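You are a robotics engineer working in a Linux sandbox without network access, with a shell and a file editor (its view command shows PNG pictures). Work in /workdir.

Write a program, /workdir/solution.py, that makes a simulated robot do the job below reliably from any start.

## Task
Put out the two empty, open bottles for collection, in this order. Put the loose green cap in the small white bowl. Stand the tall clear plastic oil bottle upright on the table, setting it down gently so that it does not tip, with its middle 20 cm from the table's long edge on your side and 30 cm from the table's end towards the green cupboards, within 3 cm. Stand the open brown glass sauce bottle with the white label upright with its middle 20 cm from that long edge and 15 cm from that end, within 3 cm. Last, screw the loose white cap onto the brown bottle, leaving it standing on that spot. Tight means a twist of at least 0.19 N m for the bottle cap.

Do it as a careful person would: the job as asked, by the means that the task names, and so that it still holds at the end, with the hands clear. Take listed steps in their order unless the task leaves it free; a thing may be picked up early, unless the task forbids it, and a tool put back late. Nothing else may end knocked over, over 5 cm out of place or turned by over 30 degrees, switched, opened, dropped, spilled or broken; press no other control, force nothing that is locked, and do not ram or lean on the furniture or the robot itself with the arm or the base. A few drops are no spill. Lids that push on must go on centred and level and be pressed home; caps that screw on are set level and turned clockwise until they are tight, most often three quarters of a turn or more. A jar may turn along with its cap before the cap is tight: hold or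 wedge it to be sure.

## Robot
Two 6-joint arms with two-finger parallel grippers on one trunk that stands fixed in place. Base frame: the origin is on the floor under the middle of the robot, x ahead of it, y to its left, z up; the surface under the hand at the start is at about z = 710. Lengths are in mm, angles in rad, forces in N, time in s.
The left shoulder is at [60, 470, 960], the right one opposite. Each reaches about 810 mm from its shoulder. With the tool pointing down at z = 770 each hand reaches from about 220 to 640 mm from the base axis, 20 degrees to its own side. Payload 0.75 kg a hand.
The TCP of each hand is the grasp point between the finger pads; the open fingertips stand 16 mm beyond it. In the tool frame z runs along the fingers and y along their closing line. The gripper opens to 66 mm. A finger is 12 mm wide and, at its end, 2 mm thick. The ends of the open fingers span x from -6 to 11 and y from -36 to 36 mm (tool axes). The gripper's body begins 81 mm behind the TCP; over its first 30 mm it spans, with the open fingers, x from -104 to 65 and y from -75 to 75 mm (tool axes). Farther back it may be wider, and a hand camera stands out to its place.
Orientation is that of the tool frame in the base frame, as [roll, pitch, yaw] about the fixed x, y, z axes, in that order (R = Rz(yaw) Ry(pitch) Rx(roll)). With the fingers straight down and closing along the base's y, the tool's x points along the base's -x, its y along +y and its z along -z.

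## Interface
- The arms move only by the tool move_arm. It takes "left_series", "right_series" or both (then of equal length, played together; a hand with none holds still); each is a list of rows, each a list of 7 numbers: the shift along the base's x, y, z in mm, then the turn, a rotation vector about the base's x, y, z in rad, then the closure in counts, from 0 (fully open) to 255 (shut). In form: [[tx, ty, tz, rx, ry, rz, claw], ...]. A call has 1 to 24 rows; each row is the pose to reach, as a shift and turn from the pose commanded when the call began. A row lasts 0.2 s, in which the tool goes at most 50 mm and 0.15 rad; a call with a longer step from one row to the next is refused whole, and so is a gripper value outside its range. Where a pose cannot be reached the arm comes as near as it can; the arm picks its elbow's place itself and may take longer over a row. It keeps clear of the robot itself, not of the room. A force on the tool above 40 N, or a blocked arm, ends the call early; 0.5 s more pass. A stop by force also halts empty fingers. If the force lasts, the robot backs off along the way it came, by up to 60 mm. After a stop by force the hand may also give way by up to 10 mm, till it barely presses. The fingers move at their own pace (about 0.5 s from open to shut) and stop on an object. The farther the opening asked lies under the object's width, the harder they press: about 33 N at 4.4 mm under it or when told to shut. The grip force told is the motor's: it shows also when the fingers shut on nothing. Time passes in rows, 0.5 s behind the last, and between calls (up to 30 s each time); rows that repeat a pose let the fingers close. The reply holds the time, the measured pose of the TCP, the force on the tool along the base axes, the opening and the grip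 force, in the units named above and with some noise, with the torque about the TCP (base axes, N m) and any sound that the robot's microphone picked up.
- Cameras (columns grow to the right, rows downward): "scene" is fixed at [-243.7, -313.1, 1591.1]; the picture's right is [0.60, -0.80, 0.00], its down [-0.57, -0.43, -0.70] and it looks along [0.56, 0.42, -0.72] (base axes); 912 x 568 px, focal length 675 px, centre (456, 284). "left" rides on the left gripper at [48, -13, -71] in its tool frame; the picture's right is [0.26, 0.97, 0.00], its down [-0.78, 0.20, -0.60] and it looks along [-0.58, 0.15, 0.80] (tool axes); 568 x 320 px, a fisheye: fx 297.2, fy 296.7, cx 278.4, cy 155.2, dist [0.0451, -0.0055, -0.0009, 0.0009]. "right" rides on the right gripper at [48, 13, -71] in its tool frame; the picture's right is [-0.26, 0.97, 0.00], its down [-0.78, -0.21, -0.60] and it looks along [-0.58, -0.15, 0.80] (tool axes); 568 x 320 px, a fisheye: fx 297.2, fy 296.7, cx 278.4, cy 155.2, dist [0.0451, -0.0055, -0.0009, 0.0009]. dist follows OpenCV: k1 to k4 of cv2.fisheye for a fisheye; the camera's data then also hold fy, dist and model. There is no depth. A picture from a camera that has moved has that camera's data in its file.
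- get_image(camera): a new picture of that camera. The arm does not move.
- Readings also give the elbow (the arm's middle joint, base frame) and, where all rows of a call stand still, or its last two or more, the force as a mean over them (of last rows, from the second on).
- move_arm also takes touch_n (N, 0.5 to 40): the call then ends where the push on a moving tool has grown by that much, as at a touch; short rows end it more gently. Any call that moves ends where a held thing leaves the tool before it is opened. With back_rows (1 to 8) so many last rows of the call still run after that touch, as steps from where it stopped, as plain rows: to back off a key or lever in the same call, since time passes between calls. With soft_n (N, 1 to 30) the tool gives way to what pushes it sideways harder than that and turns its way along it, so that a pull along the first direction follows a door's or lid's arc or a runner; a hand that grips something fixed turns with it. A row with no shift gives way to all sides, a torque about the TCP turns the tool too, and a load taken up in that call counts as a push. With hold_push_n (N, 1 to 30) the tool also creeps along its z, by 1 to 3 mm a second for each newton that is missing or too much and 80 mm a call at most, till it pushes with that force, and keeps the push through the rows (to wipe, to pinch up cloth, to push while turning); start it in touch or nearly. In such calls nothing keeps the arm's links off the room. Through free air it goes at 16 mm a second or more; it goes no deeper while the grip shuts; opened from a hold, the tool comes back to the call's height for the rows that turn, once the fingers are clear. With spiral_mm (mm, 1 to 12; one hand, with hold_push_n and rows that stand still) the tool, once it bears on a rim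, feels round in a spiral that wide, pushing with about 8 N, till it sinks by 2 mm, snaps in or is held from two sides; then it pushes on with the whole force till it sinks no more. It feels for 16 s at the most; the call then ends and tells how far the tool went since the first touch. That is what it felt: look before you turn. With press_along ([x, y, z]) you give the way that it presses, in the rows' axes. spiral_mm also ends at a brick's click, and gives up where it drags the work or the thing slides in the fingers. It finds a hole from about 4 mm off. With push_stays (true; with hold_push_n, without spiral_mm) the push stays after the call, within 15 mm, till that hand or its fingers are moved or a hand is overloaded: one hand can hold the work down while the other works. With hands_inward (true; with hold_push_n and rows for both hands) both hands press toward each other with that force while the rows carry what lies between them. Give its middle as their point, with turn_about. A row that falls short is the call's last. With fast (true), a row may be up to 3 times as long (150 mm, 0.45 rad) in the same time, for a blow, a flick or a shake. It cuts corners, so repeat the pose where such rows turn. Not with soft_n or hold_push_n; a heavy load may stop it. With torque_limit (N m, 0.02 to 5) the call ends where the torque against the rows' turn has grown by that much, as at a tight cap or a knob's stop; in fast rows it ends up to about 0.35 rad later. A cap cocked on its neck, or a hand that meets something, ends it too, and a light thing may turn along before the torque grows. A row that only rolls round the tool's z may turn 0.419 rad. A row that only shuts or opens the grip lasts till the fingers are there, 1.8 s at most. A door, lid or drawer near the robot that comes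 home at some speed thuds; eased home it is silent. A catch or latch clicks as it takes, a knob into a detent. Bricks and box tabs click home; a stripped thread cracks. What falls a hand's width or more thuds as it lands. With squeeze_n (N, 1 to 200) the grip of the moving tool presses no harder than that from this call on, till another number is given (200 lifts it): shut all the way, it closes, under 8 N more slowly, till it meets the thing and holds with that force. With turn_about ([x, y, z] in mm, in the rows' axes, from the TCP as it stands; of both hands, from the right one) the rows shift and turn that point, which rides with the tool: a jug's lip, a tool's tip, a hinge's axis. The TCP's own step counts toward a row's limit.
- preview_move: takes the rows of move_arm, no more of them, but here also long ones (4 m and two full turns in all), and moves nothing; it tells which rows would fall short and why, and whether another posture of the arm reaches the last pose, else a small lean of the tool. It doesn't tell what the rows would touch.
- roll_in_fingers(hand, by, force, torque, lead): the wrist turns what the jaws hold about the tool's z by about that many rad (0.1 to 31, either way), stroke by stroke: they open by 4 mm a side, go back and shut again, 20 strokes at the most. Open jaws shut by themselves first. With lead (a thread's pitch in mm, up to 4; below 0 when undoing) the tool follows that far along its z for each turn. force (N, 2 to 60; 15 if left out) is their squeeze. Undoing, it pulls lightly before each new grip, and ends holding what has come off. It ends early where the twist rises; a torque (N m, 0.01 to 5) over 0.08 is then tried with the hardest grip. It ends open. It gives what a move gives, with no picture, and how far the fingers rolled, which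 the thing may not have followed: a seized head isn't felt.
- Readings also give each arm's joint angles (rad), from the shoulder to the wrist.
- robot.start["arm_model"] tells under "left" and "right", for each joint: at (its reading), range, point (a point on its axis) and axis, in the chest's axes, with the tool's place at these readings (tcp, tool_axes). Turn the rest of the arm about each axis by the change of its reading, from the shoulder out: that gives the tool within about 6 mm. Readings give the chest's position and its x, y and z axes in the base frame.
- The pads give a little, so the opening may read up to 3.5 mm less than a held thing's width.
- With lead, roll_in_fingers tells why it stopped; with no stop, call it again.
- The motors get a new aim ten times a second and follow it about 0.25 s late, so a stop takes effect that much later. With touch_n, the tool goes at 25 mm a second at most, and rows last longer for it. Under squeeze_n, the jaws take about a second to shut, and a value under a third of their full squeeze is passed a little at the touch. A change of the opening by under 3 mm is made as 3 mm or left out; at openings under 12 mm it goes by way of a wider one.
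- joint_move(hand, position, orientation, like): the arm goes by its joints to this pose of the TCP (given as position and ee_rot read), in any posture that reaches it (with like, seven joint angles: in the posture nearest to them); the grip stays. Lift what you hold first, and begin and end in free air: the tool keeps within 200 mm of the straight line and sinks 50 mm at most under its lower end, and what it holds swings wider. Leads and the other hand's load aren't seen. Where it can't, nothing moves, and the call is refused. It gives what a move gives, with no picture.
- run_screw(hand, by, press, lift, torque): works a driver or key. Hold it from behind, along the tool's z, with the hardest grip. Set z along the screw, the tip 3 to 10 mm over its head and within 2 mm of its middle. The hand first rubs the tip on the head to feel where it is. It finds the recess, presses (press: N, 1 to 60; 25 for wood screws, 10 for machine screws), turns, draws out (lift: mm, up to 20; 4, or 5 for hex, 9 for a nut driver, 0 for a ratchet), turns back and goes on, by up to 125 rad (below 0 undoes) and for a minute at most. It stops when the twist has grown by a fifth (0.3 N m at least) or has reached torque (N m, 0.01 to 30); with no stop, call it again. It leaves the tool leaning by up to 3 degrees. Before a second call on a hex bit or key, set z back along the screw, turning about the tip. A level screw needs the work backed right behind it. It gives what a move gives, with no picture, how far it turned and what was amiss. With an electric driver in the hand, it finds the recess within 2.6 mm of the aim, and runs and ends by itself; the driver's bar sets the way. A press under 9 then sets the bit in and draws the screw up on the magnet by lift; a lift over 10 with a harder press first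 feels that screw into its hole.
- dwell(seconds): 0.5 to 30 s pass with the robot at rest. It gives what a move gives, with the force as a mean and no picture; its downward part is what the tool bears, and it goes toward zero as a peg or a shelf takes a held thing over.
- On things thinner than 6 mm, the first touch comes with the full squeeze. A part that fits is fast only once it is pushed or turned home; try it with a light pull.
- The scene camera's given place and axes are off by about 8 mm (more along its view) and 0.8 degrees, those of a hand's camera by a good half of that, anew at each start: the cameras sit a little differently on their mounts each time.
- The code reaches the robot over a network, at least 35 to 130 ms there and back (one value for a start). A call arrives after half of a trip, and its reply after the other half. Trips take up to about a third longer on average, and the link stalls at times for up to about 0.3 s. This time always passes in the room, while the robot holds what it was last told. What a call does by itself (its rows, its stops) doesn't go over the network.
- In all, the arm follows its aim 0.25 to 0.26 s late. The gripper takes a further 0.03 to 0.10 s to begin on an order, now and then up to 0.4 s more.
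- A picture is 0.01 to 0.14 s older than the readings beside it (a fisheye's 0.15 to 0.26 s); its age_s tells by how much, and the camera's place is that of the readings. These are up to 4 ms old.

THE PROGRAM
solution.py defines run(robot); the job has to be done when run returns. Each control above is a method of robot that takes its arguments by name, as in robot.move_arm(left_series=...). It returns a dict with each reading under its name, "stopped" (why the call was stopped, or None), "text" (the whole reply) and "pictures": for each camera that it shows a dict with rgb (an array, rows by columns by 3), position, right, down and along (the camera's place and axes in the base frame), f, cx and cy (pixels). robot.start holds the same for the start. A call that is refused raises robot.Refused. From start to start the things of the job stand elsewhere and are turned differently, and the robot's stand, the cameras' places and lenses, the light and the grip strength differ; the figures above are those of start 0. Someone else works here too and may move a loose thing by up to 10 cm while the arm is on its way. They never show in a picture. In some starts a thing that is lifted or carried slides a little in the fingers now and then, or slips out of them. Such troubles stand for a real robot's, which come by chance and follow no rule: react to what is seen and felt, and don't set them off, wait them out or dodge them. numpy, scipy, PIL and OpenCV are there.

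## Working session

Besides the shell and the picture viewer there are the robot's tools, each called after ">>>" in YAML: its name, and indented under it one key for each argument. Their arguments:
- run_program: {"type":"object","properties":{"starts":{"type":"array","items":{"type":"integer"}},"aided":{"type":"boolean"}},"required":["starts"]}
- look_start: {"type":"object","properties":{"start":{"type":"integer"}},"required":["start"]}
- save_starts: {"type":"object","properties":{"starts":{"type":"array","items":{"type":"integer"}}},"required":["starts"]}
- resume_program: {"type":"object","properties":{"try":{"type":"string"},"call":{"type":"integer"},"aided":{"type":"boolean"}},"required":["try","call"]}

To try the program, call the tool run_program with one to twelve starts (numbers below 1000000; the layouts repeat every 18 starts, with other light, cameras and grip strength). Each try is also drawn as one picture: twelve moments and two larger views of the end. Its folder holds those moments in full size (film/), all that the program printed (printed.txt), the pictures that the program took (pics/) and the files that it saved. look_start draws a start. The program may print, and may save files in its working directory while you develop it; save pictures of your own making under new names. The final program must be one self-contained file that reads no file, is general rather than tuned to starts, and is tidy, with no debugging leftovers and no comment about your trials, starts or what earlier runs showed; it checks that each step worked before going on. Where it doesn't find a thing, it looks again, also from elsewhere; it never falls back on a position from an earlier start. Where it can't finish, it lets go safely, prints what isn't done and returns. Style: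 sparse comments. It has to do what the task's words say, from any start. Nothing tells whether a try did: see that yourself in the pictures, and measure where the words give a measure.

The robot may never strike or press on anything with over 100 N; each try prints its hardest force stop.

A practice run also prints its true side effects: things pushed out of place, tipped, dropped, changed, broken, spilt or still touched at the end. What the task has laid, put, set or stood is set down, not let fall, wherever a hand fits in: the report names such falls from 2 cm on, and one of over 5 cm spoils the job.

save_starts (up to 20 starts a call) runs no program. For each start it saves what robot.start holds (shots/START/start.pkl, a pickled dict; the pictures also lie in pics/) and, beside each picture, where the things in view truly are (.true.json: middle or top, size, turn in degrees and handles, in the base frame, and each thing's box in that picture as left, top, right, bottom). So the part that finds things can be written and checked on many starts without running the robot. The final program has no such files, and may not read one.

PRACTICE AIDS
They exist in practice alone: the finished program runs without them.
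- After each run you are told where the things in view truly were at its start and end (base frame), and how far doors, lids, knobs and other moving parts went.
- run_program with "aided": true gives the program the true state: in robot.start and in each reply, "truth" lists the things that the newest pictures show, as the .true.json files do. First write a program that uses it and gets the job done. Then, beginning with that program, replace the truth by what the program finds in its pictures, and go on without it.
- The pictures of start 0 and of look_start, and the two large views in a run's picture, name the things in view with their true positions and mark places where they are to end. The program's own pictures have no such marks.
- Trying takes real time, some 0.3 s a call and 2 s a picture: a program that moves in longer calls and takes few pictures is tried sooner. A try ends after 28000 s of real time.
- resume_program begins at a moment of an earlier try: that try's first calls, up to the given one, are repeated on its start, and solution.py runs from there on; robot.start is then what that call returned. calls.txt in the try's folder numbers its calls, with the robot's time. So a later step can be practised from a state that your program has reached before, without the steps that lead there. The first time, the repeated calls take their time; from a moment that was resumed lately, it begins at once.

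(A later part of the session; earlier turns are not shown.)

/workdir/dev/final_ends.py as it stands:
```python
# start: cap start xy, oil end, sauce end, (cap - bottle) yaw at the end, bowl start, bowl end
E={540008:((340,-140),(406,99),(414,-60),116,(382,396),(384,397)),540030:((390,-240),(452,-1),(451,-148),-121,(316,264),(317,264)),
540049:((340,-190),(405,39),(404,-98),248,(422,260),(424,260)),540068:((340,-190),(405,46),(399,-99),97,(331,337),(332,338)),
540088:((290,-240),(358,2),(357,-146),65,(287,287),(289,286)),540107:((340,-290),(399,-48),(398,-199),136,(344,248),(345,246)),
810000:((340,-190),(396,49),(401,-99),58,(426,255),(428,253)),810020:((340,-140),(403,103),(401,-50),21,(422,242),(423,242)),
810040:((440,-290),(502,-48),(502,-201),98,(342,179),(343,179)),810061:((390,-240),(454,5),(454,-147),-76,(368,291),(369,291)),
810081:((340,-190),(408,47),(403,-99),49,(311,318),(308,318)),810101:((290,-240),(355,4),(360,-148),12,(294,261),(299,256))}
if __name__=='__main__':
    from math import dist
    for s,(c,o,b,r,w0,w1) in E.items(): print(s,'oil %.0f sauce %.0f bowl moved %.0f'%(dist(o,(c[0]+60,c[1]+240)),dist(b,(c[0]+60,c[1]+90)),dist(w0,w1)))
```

>>> resume_program:
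  try: "042_start810081"
  call: 243

```text
start 810081: the program ran to its end; ended at 316 s after 1 calls; force stops 0; side effects: sauce/cap is still touched; picture: runs/053_start810081/film.png
truly, at the start (base frame, mm): lid middle [244.0, 120.0, 719.0], turned -90.0 degrees; small bowl middle [311.0, 318.0, 732.0], turned -5.0 degrees; sunflower oil bottle middle [494.0, 40.0, 846.0], turned -90.0 degrees; arm mounting strip top [340.0, 400.0, 710.0], turned -90.0 degrees; fish sauce bottle middle [538.0, -163.0, 810.0], turned 38.0 degrees; bottle cap middle [340.0, -190.0, 722.0], turned -90.0 degrees; wooden pestle middle [544.0, 329.0, 851.0], turned -69.0 degrees; wooden mortar middle [524.0, 300.0, 794.0], turned 150.0 degrees; chopping board middle [524.0, 320.0, 729.0], turned -90.0 degrees; non-slip mat middle [521.0, 308.0, 712.0], turned -90.0 degrees
truly, at the end (base frame, mm): lid middle [311.0, 316.0, 726.0], turned -112.0 degrees; small bowl middle [308.0, 318.0, 732.0], turned 1.0 degrees; sunflower oil bottle middle [408.0, 47.0, 846.0], turned -97.0 degrees; arm mounting strip top [340.0, 400.0, 710.0], turned -90.0 degrees; fish sauce bottle middle [403.0, -98.0, 810.0], turned 63.0 degrees; bottle cap middle [404.0, -97.0, 934.0], turned 14.0 degrees; wooden pestle middle [544.0, 329.0, 851.0], turned -69.0 degrees; wooden mortar middle [524.0, 300.0, 794.0], turned 150.0 degrees
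truly, parts that move: dial turns from 0 (shut) to 355 (open) degrees: 0 at the start, 0 to 0 on the way, 0 at the end; kitchen scale tare button slides from 0 (shut) to 2 (open) mm: -0 at the start, -0 to -0 on the way, -0 at the end; gas knob turns from 0 (shut) to 100 (open) degrees: 0 at the start, 0 to 0 on the way, 0 at the end; cartridge cover turns from 0 (shut) to 100 (open) degrees: -0 at the start, -0 to -0 on the way, -0 at the end
```

>>> resume_program:
  try: "042_start810101"
  call: 244

```text
start 810101: the program ran to its end; ended at 342 s after 1 calls; force stops 0; side effects: sauce/cap is still touched; picture: runs/054_start810101/film.png
truly, at the start (base frame, mm): lid middle [280.0, 70.0, 719.0], turned -90.0 degrees; small bowl middle [294.0, 261.0, 732.0], turned -101.0 degrees; sunflower oil bottle middle [530.0, -10.0, 846.0], turned -90.0 degrees; arm mounting strip top [290.0, 350.0, 710.0], turned -90.0 degrees; fish sauce bottle middle [429.0, -241.0, 810.0], turned 95.0 degrees; bottle cap middle [290.0, -240.0, 722.0], turned -90.0 degrees; wooden pestle middle [580.0, 279.0, 850.0], turned -69.0 degrees; wooden mortar middle [560.0, 250.0, 794.0], turned 150.0 degrees; chopping board middle [560.0, 270.0, 729.0], turned -90.0 degrees; non-slip mat middle [557.0, 258.0, 712.0], turned -90.0 degrees
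truly, at the end (base frame, mm): lid middle [297.0, 258.0, 726.0], turned -67.0 degrees; small bowl middle [299.0, 256.0, 732.0], turned -99.0 degrees; sunflower oil bottle middle [355.0, 4.0, 846.0], turned -76.0 degrees; arm mounting strip top [290.0, 350.0, 710.0], turned -90.0 degrees; fish sauce bottle middle [358.0, -148.0, 810.0], turned 111.0 degrees; bottle cap middle [357.0, -148.0, 933.0], turned 24.0 degrees; wooden pestle middle [580.0, 279.0, 850.0], turned -69.0 degrees; wooden mortar middle [560.0, 250.0, 794.0], turned 150.0 degrees; gas knob middle [459.0, 638.0, 761.0], turned to 0.0 degrees (shut 0.0, open 100.0)
truly, parts that move: dial turns from 0 (shut) to 355 (open) degrees: 0 at the start, 0 to 0 on the way, 0 at the end; gas knob turns from 0 (shut) to 100 (open) degrees: 0 at the start, 0 to 0 on the way, 0 at the end
```

```bash
cd /workdir; cp dev/final_v041.py solution.py; cmp solution.py runs/042_start810101/solution.py && echo "final file restored"
```

```text
final file restored
```

```bash
cd /workdir/dev; python - <<'E'
from final_ends import E
B={540008:(8,-9),540030:(7,-135),540049:(106,-43),540068:(12,11),540088:(10,46),540107:(96,60),810000:(108,145),810020:(12,86),810040:(-171,-172),810061:(5,168),810081:(14,63),810101:(24,111)}
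print({s:(c-b-E[s][3])%360 for s,(c,b) in B.items()})
E
cd ..; cmp solution.py dev/final_v041.py && wc -l solution.py; grep -n -i "truth\|open(\|pickle\|debug\|DEV" solution.py; grep -n "#" solution.py | grep -v -- "----" | cut -c1-140; tail -16 solution.py
```

```text
{540008: 261, 540030: 263, 540049: 261, 540068: 264, 540088: 259, 540107: 260, 810000: 265, 810020: 265, 810040: 263, 810061: 273, 810081: 262, 810101: 261}
1319 solution.py
157:# A finger in the tool's axes, y counted from its pad: straight edges at the tip, and its whole outline.
469:        # Things above the table still agree across the baseline, so the two parts are weighed apart.
680:        # The pictures may disagree by a few millimetres, though each of them shows the thing plainly.
731:# The hand as balls (x, y, z, radius) in the tool's axes; a finger's y counts from its pad.
803:# Places of the hand (x, y, heading, lean, roll) from which its camera overlooks the table.
948:            # A pale background or a held thing can mislead the colours, so the edges alone get a chance too.
            self.search()


def run(robot):
    job = Job(robot)
    try:
        job.work()
    except Exception as trouble:
        print(f"Stopping: {trouble}.")
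    try:
        job.recover()
        job.park(job.active)
    except Exception as trouble:
        print(f"The hand could not be parked: {trouble}.")
    undone = [words for words, *_ in job.undone()]
    print("Not done: " + "; ".join(undone) + "." if undone else "All steps are done.")
```

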